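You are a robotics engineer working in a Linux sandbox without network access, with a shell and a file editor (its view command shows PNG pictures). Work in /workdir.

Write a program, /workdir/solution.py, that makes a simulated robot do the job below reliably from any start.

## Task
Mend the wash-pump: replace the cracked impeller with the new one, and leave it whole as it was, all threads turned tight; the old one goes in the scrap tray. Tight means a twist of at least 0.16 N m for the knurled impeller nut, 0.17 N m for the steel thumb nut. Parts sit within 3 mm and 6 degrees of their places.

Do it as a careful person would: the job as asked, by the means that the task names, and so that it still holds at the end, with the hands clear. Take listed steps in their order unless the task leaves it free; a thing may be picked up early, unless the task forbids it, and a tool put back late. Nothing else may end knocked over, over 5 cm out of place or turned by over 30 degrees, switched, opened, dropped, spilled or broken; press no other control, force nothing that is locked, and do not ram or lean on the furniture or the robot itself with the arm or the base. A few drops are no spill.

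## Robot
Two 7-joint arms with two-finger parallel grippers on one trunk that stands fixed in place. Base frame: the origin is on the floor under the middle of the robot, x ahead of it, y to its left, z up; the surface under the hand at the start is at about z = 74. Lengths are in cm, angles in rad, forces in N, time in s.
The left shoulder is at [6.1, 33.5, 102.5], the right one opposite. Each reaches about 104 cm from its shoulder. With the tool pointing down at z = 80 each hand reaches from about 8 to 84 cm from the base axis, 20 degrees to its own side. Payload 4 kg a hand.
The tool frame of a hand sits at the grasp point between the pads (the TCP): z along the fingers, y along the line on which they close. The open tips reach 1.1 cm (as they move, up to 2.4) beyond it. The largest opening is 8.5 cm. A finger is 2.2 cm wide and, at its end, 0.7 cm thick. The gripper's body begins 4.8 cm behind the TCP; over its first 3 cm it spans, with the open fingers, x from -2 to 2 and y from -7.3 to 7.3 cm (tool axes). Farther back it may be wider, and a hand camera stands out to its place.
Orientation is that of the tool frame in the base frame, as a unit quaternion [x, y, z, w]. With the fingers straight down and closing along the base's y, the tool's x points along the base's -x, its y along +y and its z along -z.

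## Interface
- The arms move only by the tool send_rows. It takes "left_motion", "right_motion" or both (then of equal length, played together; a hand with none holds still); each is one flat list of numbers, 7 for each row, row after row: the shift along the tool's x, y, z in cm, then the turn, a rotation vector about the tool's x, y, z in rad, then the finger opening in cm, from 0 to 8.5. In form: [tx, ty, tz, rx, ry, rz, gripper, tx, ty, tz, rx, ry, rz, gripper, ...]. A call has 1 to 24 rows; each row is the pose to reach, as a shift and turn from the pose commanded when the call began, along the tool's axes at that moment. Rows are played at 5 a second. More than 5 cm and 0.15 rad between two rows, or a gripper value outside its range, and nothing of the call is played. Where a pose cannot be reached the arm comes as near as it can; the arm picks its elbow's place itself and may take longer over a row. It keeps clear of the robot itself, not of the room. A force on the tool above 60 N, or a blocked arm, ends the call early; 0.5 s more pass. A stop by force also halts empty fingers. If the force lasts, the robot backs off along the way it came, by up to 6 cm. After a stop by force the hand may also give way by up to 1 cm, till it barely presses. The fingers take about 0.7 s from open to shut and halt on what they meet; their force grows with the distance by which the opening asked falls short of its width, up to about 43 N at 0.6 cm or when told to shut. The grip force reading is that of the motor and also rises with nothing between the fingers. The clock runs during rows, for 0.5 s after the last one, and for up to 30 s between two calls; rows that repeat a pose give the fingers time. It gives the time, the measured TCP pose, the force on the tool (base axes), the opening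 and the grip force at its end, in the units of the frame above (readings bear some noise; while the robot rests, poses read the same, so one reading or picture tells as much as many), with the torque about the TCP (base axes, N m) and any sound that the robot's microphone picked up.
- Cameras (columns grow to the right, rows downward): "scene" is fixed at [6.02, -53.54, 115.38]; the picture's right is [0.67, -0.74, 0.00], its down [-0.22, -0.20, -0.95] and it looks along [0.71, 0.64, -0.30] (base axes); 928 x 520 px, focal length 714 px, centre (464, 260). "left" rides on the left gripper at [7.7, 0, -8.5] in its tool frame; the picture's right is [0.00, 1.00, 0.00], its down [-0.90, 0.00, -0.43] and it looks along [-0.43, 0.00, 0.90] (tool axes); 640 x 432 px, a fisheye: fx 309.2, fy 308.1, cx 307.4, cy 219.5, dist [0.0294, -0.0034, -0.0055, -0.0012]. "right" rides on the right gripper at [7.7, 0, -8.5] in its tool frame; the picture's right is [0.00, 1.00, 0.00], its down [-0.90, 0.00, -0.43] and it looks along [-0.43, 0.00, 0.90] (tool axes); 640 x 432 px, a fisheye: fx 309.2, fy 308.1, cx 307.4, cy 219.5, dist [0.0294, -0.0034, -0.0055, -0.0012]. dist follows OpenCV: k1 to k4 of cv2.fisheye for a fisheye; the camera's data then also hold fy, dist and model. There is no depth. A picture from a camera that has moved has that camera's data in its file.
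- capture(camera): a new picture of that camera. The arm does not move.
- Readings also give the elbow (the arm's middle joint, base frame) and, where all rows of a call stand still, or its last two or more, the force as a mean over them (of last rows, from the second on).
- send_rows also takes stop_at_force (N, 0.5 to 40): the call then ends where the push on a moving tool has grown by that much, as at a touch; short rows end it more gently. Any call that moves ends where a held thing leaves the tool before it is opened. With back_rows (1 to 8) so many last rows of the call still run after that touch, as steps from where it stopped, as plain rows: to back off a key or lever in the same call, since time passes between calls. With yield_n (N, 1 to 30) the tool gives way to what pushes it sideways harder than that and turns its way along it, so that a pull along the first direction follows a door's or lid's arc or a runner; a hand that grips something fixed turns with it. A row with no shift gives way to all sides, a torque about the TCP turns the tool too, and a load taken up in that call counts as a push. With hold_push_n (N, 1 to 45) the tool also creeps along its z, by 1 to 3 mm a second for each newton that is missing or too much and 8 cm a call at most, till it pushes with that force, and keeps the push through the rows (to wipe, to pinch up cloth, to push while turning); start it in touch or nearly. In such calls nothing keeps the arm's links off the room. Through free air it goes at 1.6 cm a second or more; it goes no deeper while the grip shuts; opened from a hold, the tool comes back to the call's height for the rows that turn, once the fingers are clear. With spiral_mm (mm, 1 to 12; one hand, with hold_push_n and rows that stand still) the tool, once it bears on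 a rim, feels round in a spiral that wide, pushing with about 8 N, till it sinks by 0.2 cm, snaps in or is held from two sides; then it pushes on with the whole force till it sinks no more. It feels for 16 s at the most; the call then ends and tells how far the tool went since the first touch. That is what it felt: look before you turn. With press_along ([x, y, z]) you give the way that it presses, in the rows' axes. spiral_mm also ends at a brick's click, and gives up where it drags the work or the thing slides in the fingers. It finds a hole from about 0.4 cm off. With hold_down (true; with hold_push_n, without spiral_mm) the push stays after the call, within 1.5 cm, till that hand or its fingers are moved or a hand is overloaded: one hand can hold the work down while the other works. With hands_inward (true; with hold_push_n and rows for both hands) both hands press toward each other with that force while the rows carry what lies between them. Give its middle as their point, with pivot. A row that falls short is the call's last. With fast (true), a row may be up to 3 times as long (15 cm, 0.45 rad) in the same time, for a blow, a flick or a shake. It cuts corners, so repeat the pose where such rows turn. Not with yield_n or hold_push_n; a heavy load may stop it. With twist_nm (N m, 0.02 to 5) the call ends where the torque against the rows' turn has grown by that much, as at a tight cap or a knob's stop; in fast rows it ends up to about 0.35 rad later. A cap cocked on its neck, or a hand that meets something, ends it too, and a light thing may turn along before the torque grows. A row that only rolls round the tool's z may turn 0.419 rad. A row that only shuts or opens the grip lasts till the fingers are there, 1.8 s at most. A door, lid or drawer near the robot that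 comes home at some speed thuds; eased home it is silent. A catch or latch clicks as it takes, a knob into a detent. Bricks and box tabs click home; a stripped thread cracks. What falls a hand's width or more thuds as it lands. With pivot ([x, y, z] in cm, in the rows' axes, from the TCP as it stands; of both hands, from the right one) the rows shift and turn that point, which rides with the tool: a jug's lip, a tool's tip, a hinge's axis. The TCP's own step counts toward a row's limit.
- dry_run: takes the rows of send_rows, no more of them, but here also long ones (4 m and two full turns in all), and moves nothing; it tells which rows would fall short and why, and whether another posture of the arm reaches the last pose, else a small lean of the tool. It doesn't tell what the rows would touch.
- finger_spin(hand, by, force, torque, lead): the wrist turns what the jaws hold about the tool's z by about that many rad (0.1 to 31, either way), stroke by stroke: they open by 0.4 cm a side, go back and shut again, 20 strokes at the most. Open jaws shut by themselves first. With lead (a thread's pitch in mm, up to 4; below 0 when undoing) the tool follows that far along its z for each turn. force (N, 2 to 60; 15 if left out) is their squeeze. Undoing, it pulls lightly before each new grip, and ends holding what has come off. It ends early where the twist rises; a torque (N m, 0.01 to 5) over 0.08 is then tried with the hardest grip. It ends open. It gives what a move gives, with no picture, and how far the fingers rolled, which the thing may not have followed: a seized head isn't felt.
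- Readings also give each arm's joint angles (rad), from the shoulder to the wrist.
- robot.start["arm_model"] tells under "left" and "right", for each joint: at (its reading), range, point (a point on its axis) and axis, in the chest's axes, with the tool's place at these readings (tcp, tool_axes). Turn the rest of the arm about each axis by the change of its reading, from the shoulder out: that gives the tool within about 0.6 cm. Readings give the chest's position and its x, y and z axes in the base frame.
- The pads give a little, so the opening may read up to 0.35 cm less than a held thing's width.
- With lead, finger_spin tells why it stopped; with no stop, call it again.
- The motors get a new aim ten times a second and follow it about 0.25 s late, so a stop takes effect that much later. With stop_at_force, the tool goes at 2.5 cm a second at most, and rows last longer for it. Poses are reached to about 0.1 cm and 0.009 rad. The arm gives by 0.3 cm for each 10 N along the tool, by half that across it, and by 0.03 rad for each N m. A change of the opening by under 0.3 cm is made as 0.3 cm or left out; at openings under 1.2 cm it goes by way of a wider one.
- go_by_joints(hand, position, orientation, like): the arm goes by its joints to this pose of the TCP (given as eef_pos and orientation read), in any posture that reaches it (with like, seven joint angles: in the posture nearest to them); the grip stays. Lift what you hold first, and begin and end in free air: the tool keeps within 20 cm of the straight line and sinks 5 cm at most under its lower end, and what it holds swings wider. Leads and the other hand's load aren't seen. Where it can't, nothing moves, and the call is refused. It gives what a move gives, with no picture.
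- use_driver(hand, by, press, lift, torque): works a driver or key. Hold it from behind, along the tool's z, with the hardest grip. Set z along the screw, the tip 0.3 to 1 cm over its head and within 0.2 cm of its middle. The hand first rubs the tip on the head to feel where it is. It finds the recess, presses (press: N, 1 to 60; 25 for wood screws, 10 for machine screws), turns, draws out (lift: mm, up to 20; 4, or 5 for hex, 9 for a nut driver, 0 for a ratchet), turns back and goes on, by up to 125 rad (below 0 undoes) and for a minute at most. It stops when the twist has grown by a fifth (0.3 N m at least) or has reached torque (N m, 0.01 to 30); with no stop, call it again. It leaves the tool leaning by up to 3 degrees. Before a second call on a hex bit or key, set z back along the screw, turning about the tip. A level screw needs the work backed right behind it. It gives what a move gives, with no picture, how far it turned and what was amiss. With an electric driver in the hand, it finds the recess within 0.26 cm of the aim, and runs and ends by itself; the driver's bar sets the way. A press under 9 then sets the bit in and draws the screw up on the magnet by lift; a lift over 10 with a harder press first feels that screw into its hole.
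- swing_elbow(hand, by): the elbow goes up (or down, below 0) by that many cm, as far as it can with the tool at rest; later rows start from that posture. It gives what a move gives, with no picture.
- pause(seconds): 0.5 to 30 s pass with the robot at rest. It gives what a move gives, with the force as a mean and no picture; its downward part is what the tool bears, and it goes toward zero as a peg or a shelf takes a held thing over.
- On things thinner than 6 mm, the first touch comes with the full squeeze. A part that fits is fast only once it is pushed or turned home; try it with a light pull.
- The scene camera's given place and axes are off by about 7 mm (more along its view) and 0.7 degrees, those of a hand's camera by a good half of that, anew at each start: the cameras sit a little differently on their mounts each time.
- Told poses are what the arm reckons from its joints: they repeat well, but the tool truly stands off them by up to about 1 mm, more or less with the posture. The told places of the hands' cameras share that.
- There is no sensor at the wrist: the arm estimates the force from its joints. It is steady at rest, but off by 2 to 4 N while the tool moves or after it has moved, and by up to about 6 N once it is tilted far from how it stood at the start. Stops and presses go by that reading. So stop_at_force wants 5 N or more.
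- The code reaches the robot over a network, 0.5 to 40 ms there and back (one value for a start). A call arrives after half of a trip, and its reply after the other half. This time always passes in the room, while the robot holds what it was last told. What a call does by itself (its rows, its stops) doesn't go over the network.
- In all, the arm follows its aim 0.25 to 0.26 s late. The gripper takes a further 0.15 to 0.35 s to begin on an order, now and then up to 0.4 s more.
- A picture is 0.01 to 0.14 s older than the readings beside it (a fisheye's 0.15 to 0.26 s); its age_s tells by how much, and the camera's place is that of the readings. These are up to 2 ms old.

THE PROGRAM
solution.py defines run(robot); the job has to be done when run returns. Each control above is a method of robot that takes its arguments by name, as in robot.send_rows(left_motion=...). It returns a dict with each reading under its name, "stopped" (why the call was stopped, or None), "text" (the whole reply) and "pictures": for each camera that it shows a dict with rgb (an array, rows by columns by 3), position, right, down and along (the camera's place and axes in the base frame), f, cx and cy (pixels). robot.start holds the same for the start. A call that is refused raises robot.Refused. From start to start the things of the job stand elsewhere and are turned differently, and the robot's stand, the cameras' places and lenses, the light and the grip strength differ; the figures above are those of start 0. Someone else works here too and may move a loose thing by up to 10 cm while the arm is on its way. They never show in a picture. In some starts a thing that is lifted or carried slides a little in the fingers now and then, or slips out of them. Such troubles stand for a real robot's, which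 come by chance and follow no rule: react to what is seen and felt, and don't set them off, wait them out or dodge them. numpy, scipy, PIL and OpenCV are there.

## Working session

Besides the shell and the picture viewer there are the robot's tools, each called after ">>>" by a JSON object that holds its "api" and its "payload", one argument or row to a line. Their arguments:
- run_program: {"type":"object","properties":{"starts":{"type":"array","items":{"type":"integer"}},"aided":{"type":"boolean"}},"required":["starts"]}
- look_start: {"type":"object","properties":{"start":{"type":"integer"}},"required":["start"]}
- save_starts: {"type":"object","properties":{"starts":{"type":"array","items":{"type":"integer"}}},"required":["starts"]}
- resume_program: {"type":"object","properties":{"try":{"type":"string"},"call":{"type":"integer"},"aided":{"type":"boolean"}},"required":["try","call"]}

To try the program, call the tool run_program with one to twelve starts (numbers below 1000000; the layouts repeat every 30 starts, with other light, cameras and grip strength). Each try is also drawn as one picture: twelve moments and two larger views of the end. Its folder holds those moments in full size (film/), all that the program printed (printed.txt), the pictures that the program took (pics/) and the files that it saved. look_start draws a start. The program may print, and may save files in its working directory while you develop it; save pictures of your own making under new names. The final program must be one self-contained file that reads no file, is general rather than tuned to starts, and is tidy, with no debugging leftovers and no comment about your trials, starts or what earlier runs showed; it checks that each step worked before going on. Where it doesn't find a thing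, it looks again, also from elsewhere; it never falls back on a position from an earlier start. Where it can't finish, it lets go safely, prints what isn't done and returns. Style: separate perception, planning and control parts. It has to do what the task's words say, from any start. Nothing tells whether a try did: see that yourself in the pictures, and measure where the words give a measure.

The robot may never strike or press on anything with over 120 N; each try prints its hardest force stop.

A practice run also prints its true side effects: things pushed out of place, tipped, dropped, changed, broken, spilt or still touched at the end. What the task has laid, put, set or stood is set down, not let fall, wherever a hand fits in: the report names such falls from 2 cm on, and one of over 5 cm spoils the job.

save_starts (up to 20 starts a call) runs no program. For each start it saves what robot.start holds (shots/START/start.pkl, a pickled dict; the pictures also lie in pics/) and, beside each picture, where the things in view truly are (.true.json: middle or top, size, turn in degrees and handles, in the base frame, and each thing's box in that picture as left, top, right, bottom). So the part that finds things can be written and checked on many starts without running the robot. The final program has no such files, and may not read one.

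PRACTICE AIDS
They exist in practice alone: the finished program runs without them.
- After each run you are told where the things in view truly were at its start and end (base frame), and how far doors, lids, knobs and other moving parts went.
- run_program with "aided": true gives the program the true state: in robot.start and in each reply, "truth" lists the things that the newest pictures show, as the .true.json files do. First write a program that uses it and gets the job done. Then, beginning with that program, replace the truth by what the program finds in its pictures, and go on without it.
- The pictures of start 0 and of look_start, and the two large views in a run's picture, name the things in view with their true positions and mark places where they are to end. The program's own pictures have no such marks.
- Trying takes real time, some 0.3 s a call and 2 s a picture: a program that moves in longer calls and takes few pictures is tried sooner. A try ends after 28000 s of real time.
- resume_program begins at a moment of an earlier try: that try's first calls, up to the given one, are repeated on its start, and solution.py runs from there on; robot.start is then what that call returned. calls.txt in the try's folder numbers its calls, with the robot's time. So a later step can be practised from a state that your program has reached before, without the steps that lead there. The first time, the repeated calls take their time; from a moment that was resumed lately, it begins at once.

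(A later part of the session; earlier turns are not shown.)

View /workdir/my/a.png

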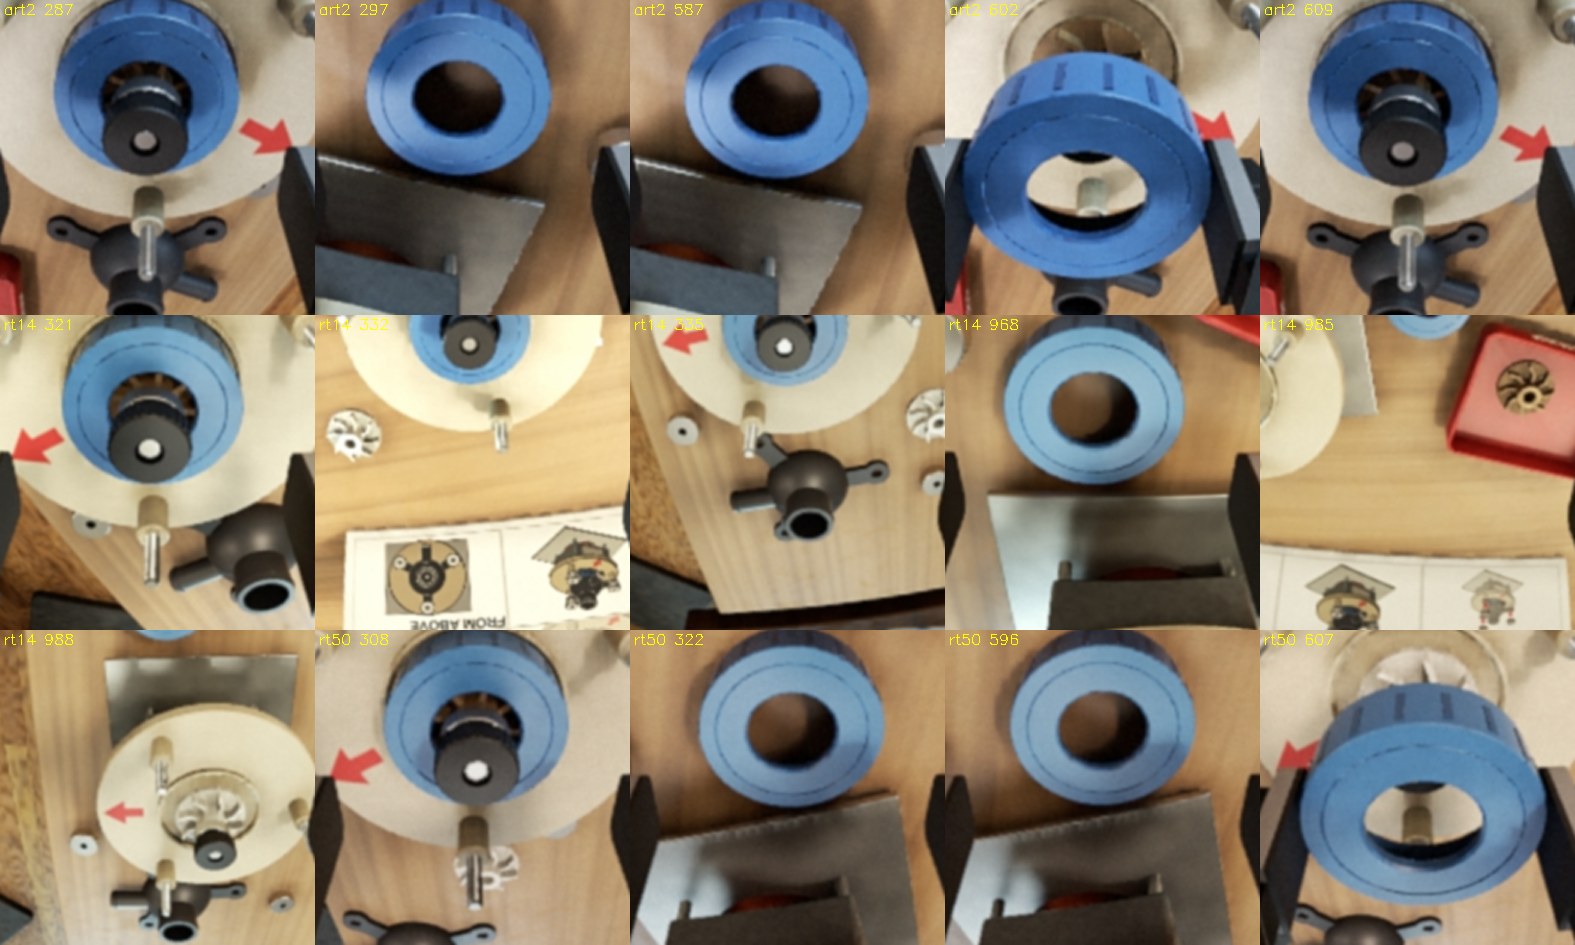

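```bash
cd /workdir; awk '/STEP 13/{p=1} /STEP 14/{p=0} p' runs/023_start13/trace.txt | grep -v " pic" | cut -c1-190; a=$(grep "STEP 13" runs/023_start13/trace.txt | awk '{print $1}'); b=$(grep "STEP 14" runs/023_start13/trace.txt | awk '{print $1}'); awk -v a=$a -v b=$b '$1>a && $1<=b' runs/023_start13/rows.txt | sed 's/ F \[.*\] M/ M/' | cut -c1-215; head -c 600 runs/038_start123/calls.txt; ls -l --time-style=full-iso runs/038_start1*/printed.txt | awk '{print $7,$9}' | cut -c1-8,19-60
```

```text
 581 1086.3 == STEP 13 fit the diffuser ring (1940 s)
 585 1090.7   fit sees_standing score 0.80 moved [-0.06 0.00 0.00] 0.0
 585 1090.7 sees_standing diffuser ring -> True P[65.63 3.18 74.00] 172.1/0.0 true [65.7, 3.3, 75.0] -97/0
 585 1090.7 hover_over diffuser ring None -> S(-2.23 0.00) 
 589 1096.5 close_on diffuser ring P[65.63 3.18 74.00] 172.1/0.0 -> None p[65.63, 3.21, 76.45] F[0.9, 1.8, -1.6] op 6.01 23.0 true [65.7, 3.3, 75.0] -97/0
 590 1097.6 lift 0.900 -> None p[65.63, 3.22, 77.38] F[1.3, 0.6, -1.5] op 6.01 22.9 true [65.7, 3.3, 75.9] -97/0
 590 1097.6 fitting_stance diffuser ring P[65.63 3.19 74.93] 172.1/0.0 S(-2.23 0.01) -> S(-2.24 0.00) 
 596 1104.8   fit sees_slide score 0.64 moved [-0.05 -0.02 0.00] 0.0
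 596 1104.8 sees_slide  -> False 
 596 1104.8   fit track_pump score 0.76 moved [0.01 0.01 0.00] 0.2
 596 1104.8 track_pump  -> True P[63.78 -9.18 74.00] 171.9/0.0 true [63.8, -9.1, 80.0] -98/0
 596 1104.8 fitting_stance diffuser ring P[63.74 -9.16 86.66] 171.6/0.6 S(-2.24 0.00) -> S(-2.24 0.00) 
 601 1112.5 lower_onto 81.600 -> -0.012 p[63.72, -9.25, 84.07] F[1.9, 1.0, 1.6] op 5.95 22.2 true [63.8, -9.1, 82.6] -93/0
 603 1114.5 back_off  -> None p[63.74, -9.16, 88.72] F[2.2, -0.2, -1.5] op 7.2 0.0 true [63.8, -9.1, 82.6] -93/0
 605 1115.6   fit track_pump score 0.72 moved [0.02 0.01 0.00] 0.1
 605 1115.6 track_pump  -> True P[63.80 -9.17 74.00] 172.0/0.0 true [63.8, -9.1, 80.0] -98/0
 605 1115.6   fit sees_on_pump score 0.71 moved [-0.04 0.01 0.03] 0.0
 605 1115.6 sees_on_pump diffuser ring  -> True None true [63.8, -9.1, 82.6] -93/0
582 1088.5 send_rows 8 [0.61 -12.48 1.92 0.00 -0.00 -1.01 7.20]  p [65.79, 3.09, 89.62] M [-0.15, 0.34, -0.05] op 7.2 0.1 q [0.41,1.24,-0.98,0.38,0.92,1.68,0.18]  
583 1089.7 send_rows 3 [0.01 -0.17 8.57 0.00 -0.00 0.00 7.20]  p [65.62, 3.36, 81.18] M [0.24, 0.34, -0.2] op 7.23 0.0 q [0.35,1.32,-1.01,0.56,0.96,1.51,0.09]  
584 1090.7 pause 0 []  p [65.65, 3.31, 81.14] M [0.17, 0.53, -0.15] op 7.2 0.0 q [0.35,1.32,-1.01,0.56,0.96,1.51,0.09]  
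586 1091.5 send_rows 1 [-0.11 0.06 -0.00 -0.00 -0.00 -0.00 7.20]  p [65.62, 3.11, 81.13] M [0.09, 0.32, -0.13] op 7.2 0.0 q [0.34,1.32,-1.01,0.57,0.96,1.50,0.09]  
587 1092.4 send_rows 1 [0.06 -0.04 -0.01 -0.00 -0.00 -0.00 7.20]  p [65.62, 3.22, 81.15] M [0.19, 0.41, -0.07] op 7.2 0.2 q [0.36,1.32,-1.00,0.55,0.96,1.52,0.09]  
588 1095.4 send_rows 12 [0.01 0.00 4.70 0.00 0.00 0.00 7.20] 10.0 p [65.63, 3.21, 76.45] M [-0.16, 0.44, 0.09] op 7.2 0.1 q [0.34,1.37,-0.98,0.60,0.97,1.43,0.07]  
589 1096.5 send_rows 1 [0.00 0.00 0.00 0.00 0.00 0.00 5.38]  p [65.63, 3.21, 76.45] M [-0.19, 0.39, 0.09] op 6.01 23.0 q [0.34,1.37,-0.98,0.60,0.97,1.43,0.07]  
590 1097.6 send_rows 3 [-0.01 0.01 -0.90 0.00 0.00 0.00 5.38] 14.0 p [65.63, 3.22, 77.38] M [-0.02, 0.38, 0.04] op 6.01 22.9 q [0.35,1.36,-0.98,0.59,0.96,1.45,0.07]  
591 1101.5 send_rows 16 [-11.01 6.26 -11.64 0.01 0.01 0.01 5.38]  p [63.74, -9.23, 89.1] M [-0.02, 0.42, 0.02] op 5.95 22.6 q [0.02,1.10,-1.10,0.97,0.92,1.49,0.06]  
592 1102.2 send_rows 1 [0.05 -0.01 -0.05 0.00 -0.00 0.01 5.38]  p [63.73, -9.22, 89.03] M [-0.28, 0.61, -0.04] op 5.95 21.6 q [0.02,1.10,-1.09,0.97,0.92,1.49,0.05]  
593 1103.0 send_rows 1 [0.05 0.01 -0.12 0.00 0.00 -0.00 5.38]  p [63.84, -9.18, 89.21] M [-0.12, 0.5, -0.11] op 5.95 22.4 q [0.03,1.10,-1.09,0.96,0.92,1.49,0.06]  
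594 1103.7 send_rows 1 [-0.05 -0.06 0.06 0.00 0.00 -0.00 5.38]  p [63.74, -9.17, 89.12] M [0.05, 0.68, -0.02] op 5.95 22.1 q [0.03,1.10,-1.09,0.96,0.92,1.49,0.05]  
595 1104.8 pause 0 []  p [63.74, -9.16, 89.11] M [0.04, 0.68, -0.03] op 5.95 22.1 q [0.03,1.10,-1.09,0.96,0.92,1.49,0.05]  
597 1105.6 send_rows 1 [0.01 0.04 0.36 0.00 0.00 -0.01 5.38]  p [63.73, -9.17, 88.79] M [0.01, 0.36, -0.06] op 5.95 22.2 q [0.02,1.10,-1.09,0.97,0.92,1.49,0.06]  
598 1106.3 send_rows 1 [0.02 0.04 0.04 0.00 0.00 0.00 5.38]  p [63.83, -9.24, 88.81] M [0.15, 0.35, 0.0] op 5.95 21.6 q [0.02,1.10,-1.09,0.96,0.92,1.49,0.06]  
599 1107.0 send_rows 1 [0.02 -0.08 0.06 0.00 0.00 0.00 5.38]  p [63.81, -9.05, 88.68] M [0.15, 0.35, 0.07] op 5.95 21.3 q [0.03,1.11,-1.09,0.97,0.92,1.48,0.06]  
600 1107.8 send_rows 1 [-0.12 0.05 -0.07 0.00 0.00 0.00 5.38]  p [63.78, -9.28, 88.78] M [-0.08, 0.27, 0.06] op 5.95 21.8 q [0.02,1.10,-1.09,0.97,0.92,1.48,0.06]  
601 1112.5 send_rows 20 [0.00 0.00 5.00 0.00 0.00 0.00 5.38] 6.0 p [63.72, -9.25, 84.07] M [0.01, 0.4, -0.1] op 5.95 22.2 q [0.01,1.15,-1.05,1.03,0.94,1.39,0.03] stopped in row 20 (right hand): the force on the tool
602 1113.6 send_rows 1 [0.00 0.00 0.00 0.00 0.00 0.00 7.20]  p [63.72, -9.25, 84.07] M [0.0, 0.41, -0.09] op 7.2 0.1 q [0.01,1.15,-1.05,1.03,0.94,1.39,0.03]  
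603 1114.5 send_rows 2 [0.00 0.00 -4.60 0.00 0.00 0.00 7.20]  p [63.74, -9.16, 88.72] M [0.07, 0.51, -0.14] op 7.2 0.0 q [0.03,1.09,-1.06,0.97,0.89,1.47,0.07]  
604 1115.6 pause 0 []  p [63.74, -9.22, 88.65] M [0.09, 0.52, -0.15] op 7.2 0.0 q [0.03,1.09,-1.06,0.97,0.89,1.47,0.07]  
1 3.3 s send_rows
2 4.4 s send_rows
3 20.1 s go_by_joints
4 21.3 s send_rows
5 22.3 s pause
6 22.3 s capture
7 26.7 s send_rows
8 27.7 s pause
9 27.7 s capture
10 30.6 s send_rows
11 31.6 s pause
12 31.6 s capture
13 35.1 s send_rows
14 36.2 s pause
15 36.2 s capture
16 39.0 s send_rows
17 40.0 s pause
18 40.0 s capture
19 42.8 s send_rows
20 43.8 s pause
21 43.8 s capture
22 51.2 s send_rows
23 52.2 s pause
24 52.2 s capture
25 55.1 s swing_elbow
26 55.8 s send_rows
27 58.8 s send_rows
28 60.1 s send_rows
29 61.8 s send_rows
30 64.0 s send_rows
31 66.1 s send_rows
32 70.2 s send_rows
33 71.0 07:51:22 runs/038_start120/printed.txt
07:50:56 runs/038_start121/printed.txt
07:51:43 runs/038_start122/printed.txt
07:51:44 runs/038_start123/printed.txt
07:50:45 runs/038_start124/printed.txt
07:48:05 runs/038_start125/printed.txt
07:53:53 runs/038_start126/printed.txt
07:52:53 runs/038_start127/printed.txt
07:16:38 runs/038_start128/printed.txt
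07:53:46 runs/038_start129/printed.txt
07:49:34 runs/038_start130/printed.txt
07:53:13 runs/038_start131/printed.txt
```

```bash
cd /workdir; wc -l solution.py; cat src/p*.py | cmp - solution.py && echo same; diff -rq src src_038 && echo src_same; grep -n "RING" src/*.py | head -40; ls; ls runs 2>/dev/null | tail -15
```

```text
2091 solution.py
same
src_same
src/p2_shapes.py:195:RING = Kind("diffuser ring", washer_shape(3.0, 1.43, 2.0), 3.0, 2.0, 6.0, 2.45, 7.2, ways=6, keyed=True)
src/p2_shapes.py:220:    RING: [
src/p2_shapes.py:221:        upside_down(RING, Shape().circle(3.0, 2.0).circle(2.4, 2.0).circle(1.43, 0.25), -0.7),
src/p2_shapes.py:222:        on_its_side(RING, 2.0)],
src/p5_plan.py:134:        self.ring = Part(RING, UP * 7.6)
__pycache__
data
dev
my
pics
runs
shots
solution.py
src
src_017
src_027
src_031
src_034
src_038
start0
036_start21
037_start1
037_start14
038_start120
038_start121
038_start122
038_start123
038_start124
038_start125
038_start126
038_start127
038_start128
038_start129
038_start130
038_start131
```

```bash
cd /workdir; sed -n 1,330p solution.py
```

```text
"""Mends the wash-pump: opens it, changes the cracked impeller for the new one, and closes it tight again.

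The right arm does the work. Its hand camera finds things by fitting their known shapes to the edges in its
pictures; the finger opening, the force and the torque tell whether a part is held, seated or tight.
"""

import math
from dataclasses import dataclass, replace
from functools import cached_property, partial
from itertools import chain, product
from typing import NamedTuple

import cv2
import numpy as np
from scipy.spatial.transform import Rotation


class Mishap(Exception):
    """Something went wrong that another attempt may mend."""


class Failure(Exception):
    """The job cannot go on."""


# ----------------------------------------------------------------------------
# Geometry (cm, rad; base frame unless said otherwise)
# ----------------------------------------------------------------------------

UP = np.array([0.0, 0.0, 1.0])


def rotation(vector):
    return Rotation.from_rotvec(vector).as_matrix()


def rotation_vector(matrix):
    return Rotation.from_matrix(matrix).as_rotvec()


def heading(angle):
    return np.array([math.cos(angle), math.sin(angle), 0.0])


def bearing(vector):
    return math.atan2(vector[1], vector[0])


def flat_distance(a, b):
    return math.hypot(a[0] - b[0], a[1] - b[1])


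def wrap(angle, period=2 * math.pi):
    return (angle + period / 2) % period - period / 2


def at_height(point, z):
    return np.array([point[0], point[1], z], float)


def along(corners, count):
    """Evenly spaced points on the straight lines from corner to corner."""
    lengths = np.cumsum(np.linalg.norm(np.diff(corners, axis=0, prepend=corners[:1]), axis=1))
    marks = np.linspace(0, lengths[-1], count)
    return np.stack([np.interp(marks, lengths, column) for column in np.transpose(corners)], 1)


class Pose:
    """Where a thing's own frame stands."""

    def __init__(self, origin, axes):
        self.origin = np.array(origin, float)
        self.axes = np.array(axes, float)

    @classmethod
    def upright(cls, origin, yaw=0.0):
        return cls(origin, rotation(UP * yaw))

    @property
    def yaw(self):
        return bearing(self.axes[:, 0])

    @property
    def tilt(self):
        return math.acos(min(1.0, self.axes[2, 2]))

    @property
    def level(self):
        return self.tilt < 0.02

    def to_world(self, points):
        return np.asarray(points) @ self.axes.T + self.origin

    def to_own(self, points):
        return (np.asarray(points) - self.origin) @ self.axes

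    def carrying(self, inner):
        """The pose in the world of something that has the pose inner in this frame."""
        return Pose(self.to_world(inner.origin), self.axes @ inner.axes)

    def within(self, outer):
        return Pose(outer.to_own(self.origin), outer.axes.T @ self.axes)

    def nudged(self, step):
        return Pose(self.origin + step[:3], rotation(step[3:]) @ self.axes)


def finger_reach(opening):
    """How far the fingertips stand beyond the TCP."""
    return math.sqrt(5.72 ** 2 - (opening / 2 - 0.57) ** 2) - 3.33


# ----------------------------------------------------------------------------
# What the robot and the parts look like
# ----------------------------------------------------------------------------

TABLE = 74.0
SHOULDER = np.array([6.1, -33.5, 102.5])
CAMERA_PLACE = np.array([7.7, 0.0, -8.5])
CAMERA_AXES = np.array([[0.0, -0.902, -0.431], [1.0, 0.0, 0.0], [0.0, -0.431, 0.902]])
FINGERTIP = 2.33            # from the TCP to the tips of the fingers when they hold a part
EDGE_STEP = 0.2


class Shape:
    """Edges to look for, and upright solids that hide them, in a thing's own frame."""

    def __init__(self):
        self.points = np.zeros((0, 3))
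        self.tangents = np.zeros((0, 3))
        self.radii = np.zeros(0)
        self.depths = np.zeros(0)
        self.solids = np.zeros((0, 5))

    @property
    def size(self):
        return len(self.points)

    def _add(self, points, tangents, radius=0.0, depth=0.0):
        self.points = np.vstack([self.points, points])
        self.tangents = np.vstack([self.tangents, np.broadcast_to(tangents, points.shape)])
        self.radii = np.concatenate([self.radii, np.full(len(points), radius)])
        self.depths = np.concatenate([self.depths, np.full(len(points), depth)])
        return self

    def circle(self, radius, z, at=(0, 0), depth=0.0, span=(-math.pi, math.pi)):
        """A level rim. Where a wall of that depth under it faces the eye, the wall's foot counts."""
        count = max(12, round(radius * (span[1] - span[0]) / EDGE_STEP))
        angles = span[0] + (np.arange(count) + 0.5) * (span[1] - span[0]) / count
        out = np.stack([np.cos(angles), np.sin(angles), 0 * angles], 1)
        return self._add(out * radius + at_height(at, z), np.cross(UP, out), depth=depth)

    def line(self, start, end, radius=0.0, depth=0.0):
        """A straight edge or, with a radius, one side of a round rod's outline."""
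        run = np.subtract(end, start)
        count = max(2, round(np.linalg.norm(run) / EDGE_STEP))
        steps = (np.arange(count)[:, None] + 0.5) / count
        return self._add(start + steps * run, run / np.linalg.norm(run), radius, depth)

    def arch(self, radius, x):
        """The upper half of a rim that stands on edge across x."""
        angles = np.linspace(0, math.pi, round(math.pi * radius / EDGE_STEP))
        out = np.stack([0 * angles, np.cos(angles), np.sin(angles)], 1)
        return self._add(out * radius + [x, 0, radius], np.cross([1, 0, 0], out))

    def polygon(self, corners, z, depth=0.0):
        for start, end in zip(corners, corners[1:] + corners[:1]):
            self.line((*start, z), (*end, z), depth=depth)
        return self

    def rod(self, start, end, radius):
        return self.line(start, end, radius).line(start, end, -radius)

    def solid(self, radius, bottom, top, at=(0, 0)):
        self.solids = np.vstack([self.solids, [at[0], at[1], radius, bottom, top]])
        return self

    def drum(self, radius, bottom, top, at=(0, 0)):
        """An upright cylinder with its top rim and sides."""
        self.circle(radius, top, at).rod(at_height(at, bottom), at_height(at, top), radius)
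        return self.solid(radius, bottom, top, at)

    def add(self, other, origin=(0, 0, 0), yaw=0.0, edges=True):
        pose = Pose.upright(origin, yaw)
        if edges:
            self.points = np.vstack([self.points, pose.to_world(other.points)])
            self.tangents = np.vstack([self.tangents, other.tangents @ pose.axes.T])
            self.radii = np.concatenate([self.radii, other.radii])
            self.depths = np.concatenate([self.depths, other.depths])
        for x, y, radius, bottom, top in other.solids:
            self.solid(radius, bottom + origin[2], top + origin[2], pose.to_world([x, y, 0]))
        return self

    def outline(self, eye):
        side = np.cross(self.tangents, self.points - eye)
        side *= (self.radii / (np.linalg.norm(side, axis=1) + 1e-9))[:, None]
        faces_eye = (np.cross(self.tangents, UP) * (eye - self.points)).sum(1) > 0
        return self.points + side - np.outer(self.depths * faces_eye, UP)

    def hidden(self, points, eye):
        ray = (eye - points)[:, None]
        start = points[:, None, :2] - self.solids[:, :2]
        rise = np.maximum(ray[..., 2], 1e-3)
        enter = np.maximum((self.solids[:, 3] - points[:, 2:]) / rise, 0)
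        leave = (self.solids[:, 4] - points[:, 2:]) / rise
        closest = -(start * ray[..., :2]).sum(2) / ((ray[..., :2] ** 2).sum(2) + 1e-9)
        closest = np.minimum(np.maximum(closest, enter), leave)
        miss = np.linalg.norm(start + closest[..., None] * ray[..., :2], axis=2)
        margin = np.minimum(0.08 * closest * rise, 0.15) - 0.04
        return ((leave > enter + 1e-3) & (miss < self.solids[:, 2] + margin)).any(1)

    def seen_from(self, eye):
        points = self.outline(eye)
        visible = ~self.hidden(points, eye)
        return points[visible], self.tangents[visible]


# The pump's own frame lies on the table under its shaft, with x toward the red arrow.
PLATE_TOP = 0.8
FLANGE_TOP = 7.6
PIN_TOP = 11.9
PIPE_TOP = 14.8
STUD_ANGLES = np.radians([60, 180, 300])
STUD_CIRCLE = 5.8
PLATE_CORNERS = [(-6.8, -7.8), (6.8, -7.8), (6.8, 7.8), (-6.8, 7.8)]
PUMP_RADIUS = 10.3
TRAY_CORNERS = [(-6.0, -5.0), (6.0, -5.0), (6.0, 5.0), (-6.0, 5.0)]
TRAY_HEIGHT = 2.8
TRAY_FLOOR = 0.4


def body_shape():
    shape = Shape().circle(7.2, FLANGE_TOP, depth=1.0).solid(7.2, 6.6, FLANGE_TOP).solid(4.5, 0.8, 6.6)
    shape.polygon(PLATE_CORNERS, PLATE_TOP, depth=0.3)
    shape.polygon([(4.2, -0.35), (5.38, -0.35), (5.38, -1.02), (6.8, 0), (5.38, 1.02), (5.38, 0.35),
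                   (4.2, 0.35)], FLANGE_TOP)
    stud = Shape().drum(0.3, 10.3, PIN_TOP, (STUD_CIRCLE, 0)).solid(0.6, FLANGE_TOP, 9.6, (STUD_CIRCLE, 0))
    for angle in STUD_ANGLES:
        shape.add(stud, yaw=angle)
    return shape.solid(0.4, FLANGE_TOP, PIN_TOP)


def cover_shape():
    shape = Shape().circle(1.8, 5.23).circle(1.43, 5.23).circle(3.35, 0.85, depth=0.7)
    shape.solid(1.8, 0, 5.23).solid(2.6, 0, 2.5).solid(3.1, 0, 1.5).rod((3.5, 0, 1.19), (6.0, 0, 1.19), 0.88)
    for x in (3.4, 4.2, 5.0, 5.8, 6.3):
        shape.solid(0.65, 0.8, 1.6, (x, 0))
    lug = Shape().circle(1.09, 0.6, (STUD_CIRCLE, 0), 0.6, (-2.2, 2.2))
    lug.line((3.5, -0.78, 0.6), (4.9, -0.78, 0.6), depth=0.6).line((4.9, 0.78, 0.6), (3.5, 0.78, 0.6), depth=0.6)
    lug.solid(0.75, 0, 0.6, (3.4, 0)).solid(0.75, 0, 0.6, (4.3, 0)).solid(1.05, 0, 0.6, (STUD_CIRCLE, 0))
    for angle in STUD_ANGLES:
        shape.add(lug, yaw=angle)
    return shape


def washer_shape(radius, bore, height, depth=0.0):
    return Shape().circle(radius, height, depth=depth).circle(bore, height).solid(radius, 0, height)


def impeller_shape():
    return Shape().circle(2.19, 0.4, depth=0.4).add(washer_shape(0.9, 0.45, 1.8))


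def tray_shape():
    shape = Shape().polygon(TRAY_CORNERS, TRAY_HEIGHT, depth=TRAY_HEIGHT)
    return shape.polygon([(-5.7, -4.7), (5.7, -4.7), (5.7, 4.7), (-5.7, 4.7)], TRAY_HEIGHT)


@dataclass(frozen=True)
class Kind:
    """What is known of a sort of part. Heights count from its foot."""

    name: str
    shape: Shape
    radius: float                   # of its footprint
    height: float
    width: float                    # where the fingers take it
    grip: float                     # height of the TCP when they do
    gap: float                      # finger opening that slips over it
    squeeze: float = 0.62           # by how much the opening asked falls short of its width
    ways: int = 24                  # from how many sides the fingers fit round it
    leans: tuple = tuple(np.arange(-7, 8) / 10)     # the pitches at which the hand may take it
    keyed: bool = False             # whether it goes back turned as it came off
    marks: Shape = None             # its round features, if it is not round as a whole
    yaws: tuple = (0.0,)            # how to turn them when looking for it
    contrast: float = 1.0           # how plainly its edges show
    lead: float = 0.0               # of its thread
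    tight: float = 0.0              # twist that counts as tight, N m

    @property
    def on_edge(self):
        return len(self.yaws) > 1

    @property
    def overlap(self):
        """How far it can slide down in the fingers before it falls."""
        return min(self.height - self.grip + FINGERTIP, 2.0)


THREAD_TURNS = 6.0
PIPE_MOUTH = Shape().circle(1.8, 5.23).circle(1.43, 5.23)
THUMB_NUT = Kind("steel thumb nut", washer_shape(1.245, 0.31, 1.4), 1.25, 1.4, 2.49, 2.8, 3.25,
                 lead=0.1, tight=0.17)
COVER = Kind("cover", cover_shape(), 7.0, 5.2, 3.6, 5.7, 5.2, squeeze=1.1, keyed=True, marks=PIPE_MOUTH)
RING = Kind("diffuser ring", washer_shape(3.0, 1.43, 2.0), 3.0, 2.0, 6.0, 2.45, 7.2, ways=6, keyed=True)
IMPELLER_NUT = Kind("knurled impeller nut", washer_shape(1.2, 0.44, 1.3, depth=1.3), 1.2, 1.3, 2.38, 2.55, 3.35,
                    lead=0.125, tight=0.16)
COLLAR = Kind("thrust collar", washer_shape(1.08, 0.48, 0.8), 1.1, 0.8, 2.16, 2.5, 3.3)
IMPELLER = Kind("impeller", impeller_shape(), 2.2, 1.8, 1.8, 3.6, 2.9, squeeze=1.0)
PUMP = Kind("pump", body_shape(), PUMP_RADIUS, PIPE_TOP, 3.6, 14.83, 5.4, squeeze=2.0)


def upside_down(kind, shape, lean, **changes):
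    """It is taken with the hand leaning back, so that tipping the hand forward turns it past its edge."""
    return replace(kind, shape=shape, leans=(lean,), **changes)


def on_its_side(kind, length):
    radius, end = kind.width / 2, length / 2
    shape = Shape().arch(radius, -end).arch(radius, end).rod((-end, 0, radius), (end, 0, radius), radius)
    return replace(kind, shape=shape, height=kind.width, grip=max(kind.grip, radius + 1.3), ways=2,
                   leans=(-0.2, 0.0, 0.2), yaws=tuple(np.radians(range(0, 180, 20))), contrast=0.75)


# How else the parts can come to rest after a fall.
UPSETS = {
    THUMB_NUT: [
        upside_down(THUMB_NUT, washer_shape(0.865, 0.32, 1.4).circle(1.26, 1.05), -0.2, grip=2.55, contrast=0.8),
        on_its_side(THUMB_NUT, 1.0)],
    RING: [
```

```bash
cd /workdir; cat src/p8_job.py | sed -n 1,420p
```

```text
# ----------------------------------------------------------------------------
# The job
# ----------------------------------------------------------------------------

ATTEMPTS = 6
MOST_STROKES = 13
PULL_STROKE = 3             # after this stroke a light pull tells whether a nut has taken its thread
SLIDE = 0.2                 # a part that has slid farther in the fingers is put down and taken anew
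ELBOW_DROP = 12.0
IDLE_PLACE = np.array([42.0, 36.0, TABLE + 38])
FEELING = [np.zeros(3)] + [0.13 * heading(angle) for angle in np.radians([0, 180, 90, 270])]


class Mechanic:
    """Takes the pump apart, changes the impeller and puts the pump together again."""

    def __init__(self, robot):
        self.bench = Bench()
        self.idle_arm = Arm(robot, "left")
        self.arm = Arm(robot, "right")
        self.hand = Hand(self.arm, self.bench)
        self.scout = Scout(self.hand)
        self.whole_pump = Part(PUMP, np.zeros(3), fitted=False)
        self.home = None            # where the pump stood at first

    def steps(self):
        bench = self.bench
        inner = [bench.new_impeller, bench.collar, bench.impeller_nut, bench.ring, bench.cover]
        return [("look over the table", self.look_over_table, None),
                ("make room for the work", self.make_room, self.whole_pump),
                *((f"take off the {part.name}", self.take_off, part) for part in bench.kept),
                ("put the cracked impeller in the scrap tray", self.scrap, bench.old_impeller),
                *((f"fit the {part.name}", self.fit, part) for part in inner + bench.thumb_nuts),
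                ("put the pump back in its place", self.put_pump_back, self.whole_pump),
                ("look over the finished pump", self.inspect, None)]

    def persist(self, action, part):
        """Does one step, and after a mishap does it again."""
        for attempt in range(ATTEMPTS):
            try:
                if attempt:
                    self.recover(part)
                return action(part) if part else action()
            except Mishap as mishap:
                reason = f"{part.name}: {mishap}" if part else str(mishap)
                print(f"Trying again ({reason}).")
        raise Failure(reason)

    def recover(self, part):
        """Gets the part out of the hand and finds out where it is."""
        hand = self.hand
        if part is self.whole_pump and hand.part in (None, part):
            if hand.holding:
                hand.unburden()
            hand.back_off()
            self.scout.study_pump()
            return
        held, site = hand.part, self.arm.position
        if hand.holding and not held.fitted:
            self.put_down(held, self.bench.berth_for(held))
        else:
            last = hand.load if held else None
            hand.back_off()
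            if held is not None:
                self.scout.search(held, last)
        self.scout.check_round(site)

    # The pump as a whole

    def look_over_table(self):
        idle = self.idle_arm
        idle.move(IDLE_PLACE, Stance(idle.stance.yaw + wrap(-0.5 - idle.stance.yaw)))
        self.arm.unwind(REST_PLACE, 2.6)
        self.scout.survey()
        self.home = self.bench.pump

    def make_room(self, pump):
        """Sets the pump level and within easy reach, with the new impeller clear of it and a berth for each part."""
        bench, spare = self.bench, self.bench.new_impeller
        for moves in range(5):
            self.scout.find_new_impeller()
            if bench.pump_stands_well():
                bench.berths = bench.lay_out(bench.pump)
                return
            if moves > 1 and not bench.pump.level:
                break
            place = bench.choose_work_place()
            if place is None and not bench.pump.level:
                place = bench.choose_side_place()
            if place is not None:
                self.carry_pump(pump, place)
                continue
            berth = bench.choose_spare_berth() if bench.pump.level else None
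            if berth is None:
                break
            self.move_to(spare, berth)
            self.scout.study_pump()
        self.put_pump_back(pump)
        raise Failure("there is no room to work" if bench.pump.level else "something is stuck under the pump")

    def carry_pump(self, pump, place):
        """Lifts the pump by its inlet pipe, with the elbow swung out to spare the shoulder, and sets it down."""
        bench, hand, arm = self.bench, self.hand, self.arm
        stance = bench.pump_stance(place)
        upright = Stance(stance.yaw).toward(stance, 0.4 / stance.slant)
        hand.travel(grasp_point(bench.pump, PUMP, stance) + UP * HOVER, upright, PUMP.gap)
        if not self.scout.track_pump(arm.look()):
            raise Mishap("it is not where it was")
        start = bench.pump
        arm.swing_elbow(-ELBOW_DROP)
        arm.move(grasp_point(start, PUMP, stance) + UP * HOVER, stance)
        hand.descend_on(pump, start, stance)
        hand.close_on(pump, Pose.upright(start.to_world(UP * PIPE_TOP) - UP * PIPE_TOP, start.yaw))
        under = bench.highest_along(start.origin, place, PUMP_RADIUS + 0.5, pump=False)
        hand.heave(max(under, TABLE if start.level else TABLE + IMPELLER.height) + 1.0)
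        turn = np.clip(wrap(self.home.yaw - start.yaw), -0.2, 0.2)
        arm.move(arm.position + at_height(place - hand.load.origin, 0.0), arm.stance.turned(turn), step=1.2)
        bench.pump = Pose.upright(place, start.yaw + turn)
        hand.unburden()
        hand.back_off()
        arm.move(arm.position, upright.turned(turn))
        arm.swing_elbow(3 * ELBOW_DROP)
        self.scout.study_pump()

    def put_pump_back(self, pump):
        home = at_height(self.home.to_world(UP * 6.0), TABLE)
        for _ in range(3):
            now = self.bench.pump
            if flat_distance(now.origin, home) < 2.5 and abs(wrap(now.yaw - self.home.yaw)) < 0.3:
                return
            self.carry_pump(pump, home)
        raise Failure("the pump does not stay in its place")

    def inspect(self):
        self.scout.study_pump()
        for part in [self.bench.cover, *self.bench.thumb_nuts]:
            if self.scout.seat_score(part, self.scout.views) < SEAT_SURE:
                raise Failure(f"the {part.name} is not seen on its seat")

    # Single parts

    def take_from_seat(self, part, berth):
        """Gets the part off the pump, turned as the berth needs it."""
        bench, hand, arm = self.bench, self.hand, self.arm
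        if part.kind.lead:
            self.unscrew(part)
            arm.roll(arm.stance.yaw - hand.stance_for(berth).yaw)
        else:
            stance = self.scout.hover_at_seat(part, lambda _: bench.taking_stance(part, arm.stance.yaw, berth))
            hand.descend_on(part, bench.seat_of(part), stance)
            hand.close_on(part, bench.seat_of(part))
        self.lift_off(part)

    def take_loose(self, part, berth):
        """Picks the part up. Returns the stance in which it did."""
        stance = self.scout.hover_over(part, berth)
        self.hand.descend_on(part, part.pose, stance)
        self.hand.close_on(part, part.pose)
        self.lift_off(part)
        return stance

    def lift_off(self, part):
        self.hand.lift(over_pins(part.kind) - self.hand.load.origin[2] if part.fitted else 0.9)
        part.fitted, part.astray, part.pose = False, False, None
        for other in self.bench.parts:
            other.blocked = []

    def move_to(self, part, berth):
        (self.take_from_seat if part.fitted else self.take_loose)(part, berth)
        self.put_down(part, berth)

    def put_down(self, part, place):
        """An early touch means that the part has slid down in the fingers, or else that something lies under it."""
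        hand = self.hand
        hand.bring(place + UP * CRUISE, hand.stance_for(place))
        gap = hand.lower_onto(TABLE)
        if gap > 0.8 and (gap > part.kind.overlap or self.scout.slide_seen(self.arm.look()) < SLIDE):
            self.arm.shift(UP * HOVER)
            self.bench.spoilt.append((place, part.kind.radius + 4.0))
            raise Mishap("something lies on its berth")
        part.pose = Pose.upright(at_height(hand.load.origin, TABLE), hand.load.yaw)
        hand.back_off()
        self.scout.sees_standing(part)

    def tip_over(self, part):
        """Swings the hand up till it is nearly level and lets the held part topple, to stand it upright."""
        hand, arm = self.hand, self.arm
        place, level = self.bench.tipping_place(part)
        hand.bring(place + UP * CRUISE, Stance(level.yaw))
        arm.move(place + UP * (TIPPING_HEIGHT + 3.0), level)
        arm.shift(-UP * (arm.position[2] - TABLE - TIPPING_HEIGHT), step=0.25, touch=10.0)
        hand.back_off()
        part.tipped = level.yaw
        arm.move(arm.position, Stance(arm.stance.yaw))
        self.scout.search(part, Pose.upright(place))

    def take_upright(self, part):
        """Gets a loose part into the hand so that it hangs straight. Only an impeller may be held leaning."""
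        for _ in range(ATTEMPTS):
            stance = self.take_loose(part, None)
            if not part.upright:
                self.tip_over(part)
            elif stance.shy or self.hand.load.tilt > 0.05 or (stance.slant > 0 and part.kind is not IMPELLER):
                self.bench.spoilt.append((self.hand.load.origin, 3.0))
                self.put_down(part, self.bench.berth_for(part))
            else:
                return
        raise Failure(f"the {part.name} cannot be stood upright")

    def take_off(self, part):
        """Moves the part to its berth, and then those that have gone astray."""
        for each in chain([part] * part.fitted, self.bench.strays()):
            self.move_to(each, self.bench.berth_for(each))

    def scrap(self, part):
        bench, hand = self.bench, self.hand
        if part.fitted:
            self.take_from_seat(part, None)
        elif bench.in_tray(part.pose.origin):
            return
        else:
            self.take_upright(part)
        for _ in range(3):
            spot, stance = bench.scrap_stance(hand.grip, self.arm.stance.yaw)
            hand.bring(spot + UP * HOVER, stance)
            if self.scout.track_tray():
                break
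        else:
            raise Mishap("the tray is not where it was")
        if hand.lower_onto(TABLE + TRAY_FLOOR) > 1.0:
            self.arm.shift(UP * HOVER)
            raise Mishap("it does not get down into the tray")
        part.pose = Pose.upright(at_height(hand.load.origin, TABLE + TRAY_FLOOR))
        hand.back_off()
        if not self.scout.sees_in_tray(part):
            self.scout.search(part, part.pose)
            raise Mishap("it is not seen in the tray")

    def fit(self, part):
        if not part.fitted:
            self.take_upright(part)
            self.set_on_pump(part)
        if part.kind.lead:
            self.screw_down(part)
        self.hand.back_off()
        self.scout.confirm_on_pump(part)

    def set_on_pump(self, part):
        """Lowers the held part onto its seat, or a nut onto the start of its thread."""
        bench, hand = self.bench, self.hand
        part.turns = THREAD_TURNS
        for _ in range(3):
            stance = bench.fitting_stance(part, hand.load, self.arm.stance)
            hand.bring(at_height(bench.seat_of(part).origin, over_pins(part.kind)), stance)
            view = self.arm.look()
            if self.scout.slide_seen(view) > SLIDE:
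                raise Mishap("it has slid in the fingers")
            if self.scout.track_pump(view):
                break
        else:
            raise Mishap("the pump is not where it was")
        seat = bench.seat_of(part).origin
        stance = bench.fitting_stance(part, hand.load, self.arm.stance)
        for offset in FEELING:
            hand.bring(at_height(seat + offset, TABLE + PIN_TOP + 0.4), stance)
            if hand.lower_onto(seat[2]) < 0.2:
                part.fitted = True
                return
            self.arm.shift(UP * (TABLE + PIN_TOP + 0.4 - hand.load.origin[2]), step=0.5)
        raise Mishap("it does not go on")

    # Nuts

    def reach_round(self, nut, way):
        stance = self.scout.hover_at_seat(nut, lambda seat: stroke_start(seat.origin, way))
        self.hand.descend_on(nut, self.bench.seat_of(nut), stance)

    def regrip(self, nut, way, centred):
        """Gets ready for another stroke, with a new look if the hand was off the nut's axis."""
        if centred:
            self.hand.let_go()
            self.hand.wind_back(nut, way)
        else:
            self.hand.back_off()
            self.reach_round(nut, way)

    def unscrew(self, nut):
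        hand = self.hand
        self.reach_round(nut, -1)
        for stroke in range(MOST_STROKES):
            hand.close_on(nut, self.bench.seat_of(nut), None if stroke else HARD_SQUEEZE)
            centred = hand.turn_nut(-1)
            if nut.turns > THREAD_TURNS + 0.05 and hand.pulls_free():
                return
            self.regrip(nut, -1, centred)
        hand.back_off()
        self.scout.search(nut, self.bench.seat_of(nut))
        raise Mishap("it does not come off its thread")

    def screw_down(self, nut):
        """Runs the nut down its thread, then turns on with a hard grip till the pads slip on it."""
        hand = self.hand
        if hand.part is None:
            self.reach_round(nut, 1)
        for stroke in range(1, MOST_STROKES + 1):
            if hand.part is None:
                hand.close_on(nut, self.bench.seat_of(nut), HARD_SQUEEZE if nut.turns < 0.2 else None)
            centred = hand.turn_nut(1)
            if stroke == PULL_STROKE and hand.pulls_free():
                nut.turns = THREAD_TURNS
                self.lift_off(nut)
                raise Mishap("it does not take its thread")
            if nut.turns < -1.3:
                hand.let_go()
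                twist = hand.measure_twist(nut)
                print(f"The {nut.name} takes a twist of {twist:.2f} N m.")
                if twist > nut.kind.tight + 0.03:
                    nut.turns = 0.0
                    return
            self.regrip(nut, 1, centred)
        raise Failure(f"the {nut.name} does not get tight")

    def withdraw(self):
        """Sets down what is still held and takes the hand out of the way."""
        if self.hand.part is not None:
            self.recover(self.hand.part)
        self.hand.travel(REST_PLACE, Stance(-1.0))


def run(robot):
    mechanic = Mechanic(robot)
    steps = mechanic.steps()
    try:
        while steps:
            mechanic.persist(*steps[0][1:])
            steps.pop(0)
        print("The pump is mended.")
    except (Failure, robot.Refused) as reason:
        print(f"Stopped: {reason}.")
        print("Not done:", "; ".join(name for name, _, _ in steps) + ".")
    try:
        mechanic.withdraw()
    except (Mishap, Failure, robot.Refused) as reason:
        print(f"The hand could not be taken clear: {reason}.")
```

```bash
cd /workdir; cat src/p8_job.py | sed -n 421,900p
```

```text
(no output)
```

```bash
cd /workdir; ls runs/038_start123; ls runs/038_start123/pics | grep png | wc -l; sed -n 1,60p runs/038_start123/printed.txt | cut -c1-200; grep -n "def taking_stance" -A32 src/p5_plan.py; grep -n "def fitting_stance" -A24 src/p5_plan.py; ls dev
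```

```text
calls.txt
film
film.png
pics
printed.txt
solution.py
78
Trying again (new impeller: stopped in row 12 (right hand): the held thing left the tool; the commanded pose is now the measured one).
The knurled impeller nut takes a twist of 0.40 N m.
The thumb nut 1 takes a twist of 0.38 N m.
The thumb nut 2 takes a twist of 0.33 N m.
The thumb nut 3 takes a twist of 0.34 N m.
The pump is mended.
257:    def taking_stance(self, part, near, berth):
258-        """How to take the part so that the hand need not turn on its way: upright, unless it cannot get there so.
259-
260-        A part that was tipped onto its edge is taken so that it is tipped on the same way round.
261-        """
262-        kind, pose = part.kind, self.seat_of(part) if part.fitted else part.pose
263-        here, there = self.obstacles(but=part, pump=not part.fitted), self.obstacles(but=part)
264-        here = np.vstack([here[here[:, 3] > pose.origin[2] + 0.1], here[-1]])
265-
266-        def score(stance):
267-            point = grasp_point(pose, kind, stance)
268-            total = merit(point, stance, kind.gap, here, near) - (2.4 + 2 * stance.slant) * (stance.slant > 0)
269-            total -= 4 * stance.shy + 2 * sum(abs(wrap(stance.yaw - yaw, math.pi)) < 0.4 for yaw in part.blocked)
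270-            if kind.on_edge and part.tipped is not None:
271-                return total + 3 * math.cos(stance.yaw - part.tipped)
272-            if berth is not None:
273-                return min(total, merit(point + berth - pose.origin, stance, kind.gap, there, near))
274-            on_pump = stance.yaw + (self.pump.yaw - pose.yaw) * kind.keyed
275-            return total - 5 * max(abs(wrap(on_pump - middle_yaw(self.pump.origin))) - 2.5, 0)
276-
277-        stances = self.ways_to_take(part)
278-        if not stances:
279-            raise Failure(f"the {part.name} lies where the hand cannot get at it")
280-        return max(stances, key=score)
281-
282-    def strays(self):
283-        """The parts that have gone astray and that the hand can get at now."""
284-        return (part for part in self.kept if part.astray and len(part.blocked) < 2 and self.ways_to_take(part))
285-
286-    def leaving_stance(self, kind, grip, stances, place, near):
287-        """The best of these stances to put the held part down at a place."""
288-        things = self.obstacles()
289-        return max(stances, key=lambda stance: merit(place - stance.axes @ grip.origin, stance, kind.gap, things, near))
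291:    def fitting_stance(self, part, load, stance):
292-        """How to hold a part over its seat, if it has the pose load at this stance."""
293-        seat = self.seat_of(part)
294-        if stance.slant < 0.02:
295-            stance = Stance(stance.yaw)
296-        if part.kind.keyed:
297-            yaw = usable_yaw(stance.yaw + seat.yaw - load.yaw, seat.origin)
298-        else:
299-            yaw = np.clip(stance.yaw, middle_yaw(seat.origin) - 2.5, middle_yaw(seat.origin) + 2.5)
300-        return stance.turned(yaw - stance.yaw)
301-
302-    def pump_stance(self, place):
303-        """How to take the pump by its inlet pipe: the farther out it is carried, the more the tool leans outward.
304-
305-        That brings the arm's own weight nearer to the shoulder, which could not bear both otherwise.
306-        """
307-        ends = (self.pump.origin, place)
308-        farthest = max(ends, key=lambda end: flat_distance(end, SHOULDER))
309-        slant = np.interp(flat_distance(farthest, SHOULDER), (58.0, 69.0), (0.4, 0.9))
310-        return Stance.pitched(camera_outward(farthest), slant)
311-
312-    def scrap_stance(self, grip, near):
313-        """Where in the tray the held impeller is put, and with what stance: it leans only to reach a far tray."""
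314-        spot = at_height(self.tray.origin - 1.6 * outward(self.tray.origin), TABLE + TRAY_FLOOR)
315-        for pitch in np.arange(0.0, 1.2, 0.02):
G.json
base.py
build.sh
conf.json
data.py
e1.py
e2.py
e3.py
e4.py
e5.py
e6.py
e7.py
ed.py
lib.py
maxf.py
q_drop.py
q_flip.py
q_flip2.py
q_hand.py
q_lift.py
q_pull.py
q_slide.py
q_slip.py
q_twist.py
q_watch.py
s1.py
slips.py
st.py
t_8.py
t_berth.py
t_cal.py
t_cal2.py
t_cam.py
t_cover.py
t_cramp.py
t_drops.py
t_find.py
t_geo.py
t_hand.py
t_inv.py
t_inv2.py
t_kn.py
t_kn2.py
t_kn3.py
t_lay.py
t_map.py
t_ortho.py
t_parts.py
t_parts2.py
t_plan.py
t_rep.py
t_ring.py
t_ring2.py
t_search.py
t_seat.py
t_side.py
t_side2.py
t_st.py
t_torque.py
t_way.py
t_yaw.py
trace.py
```

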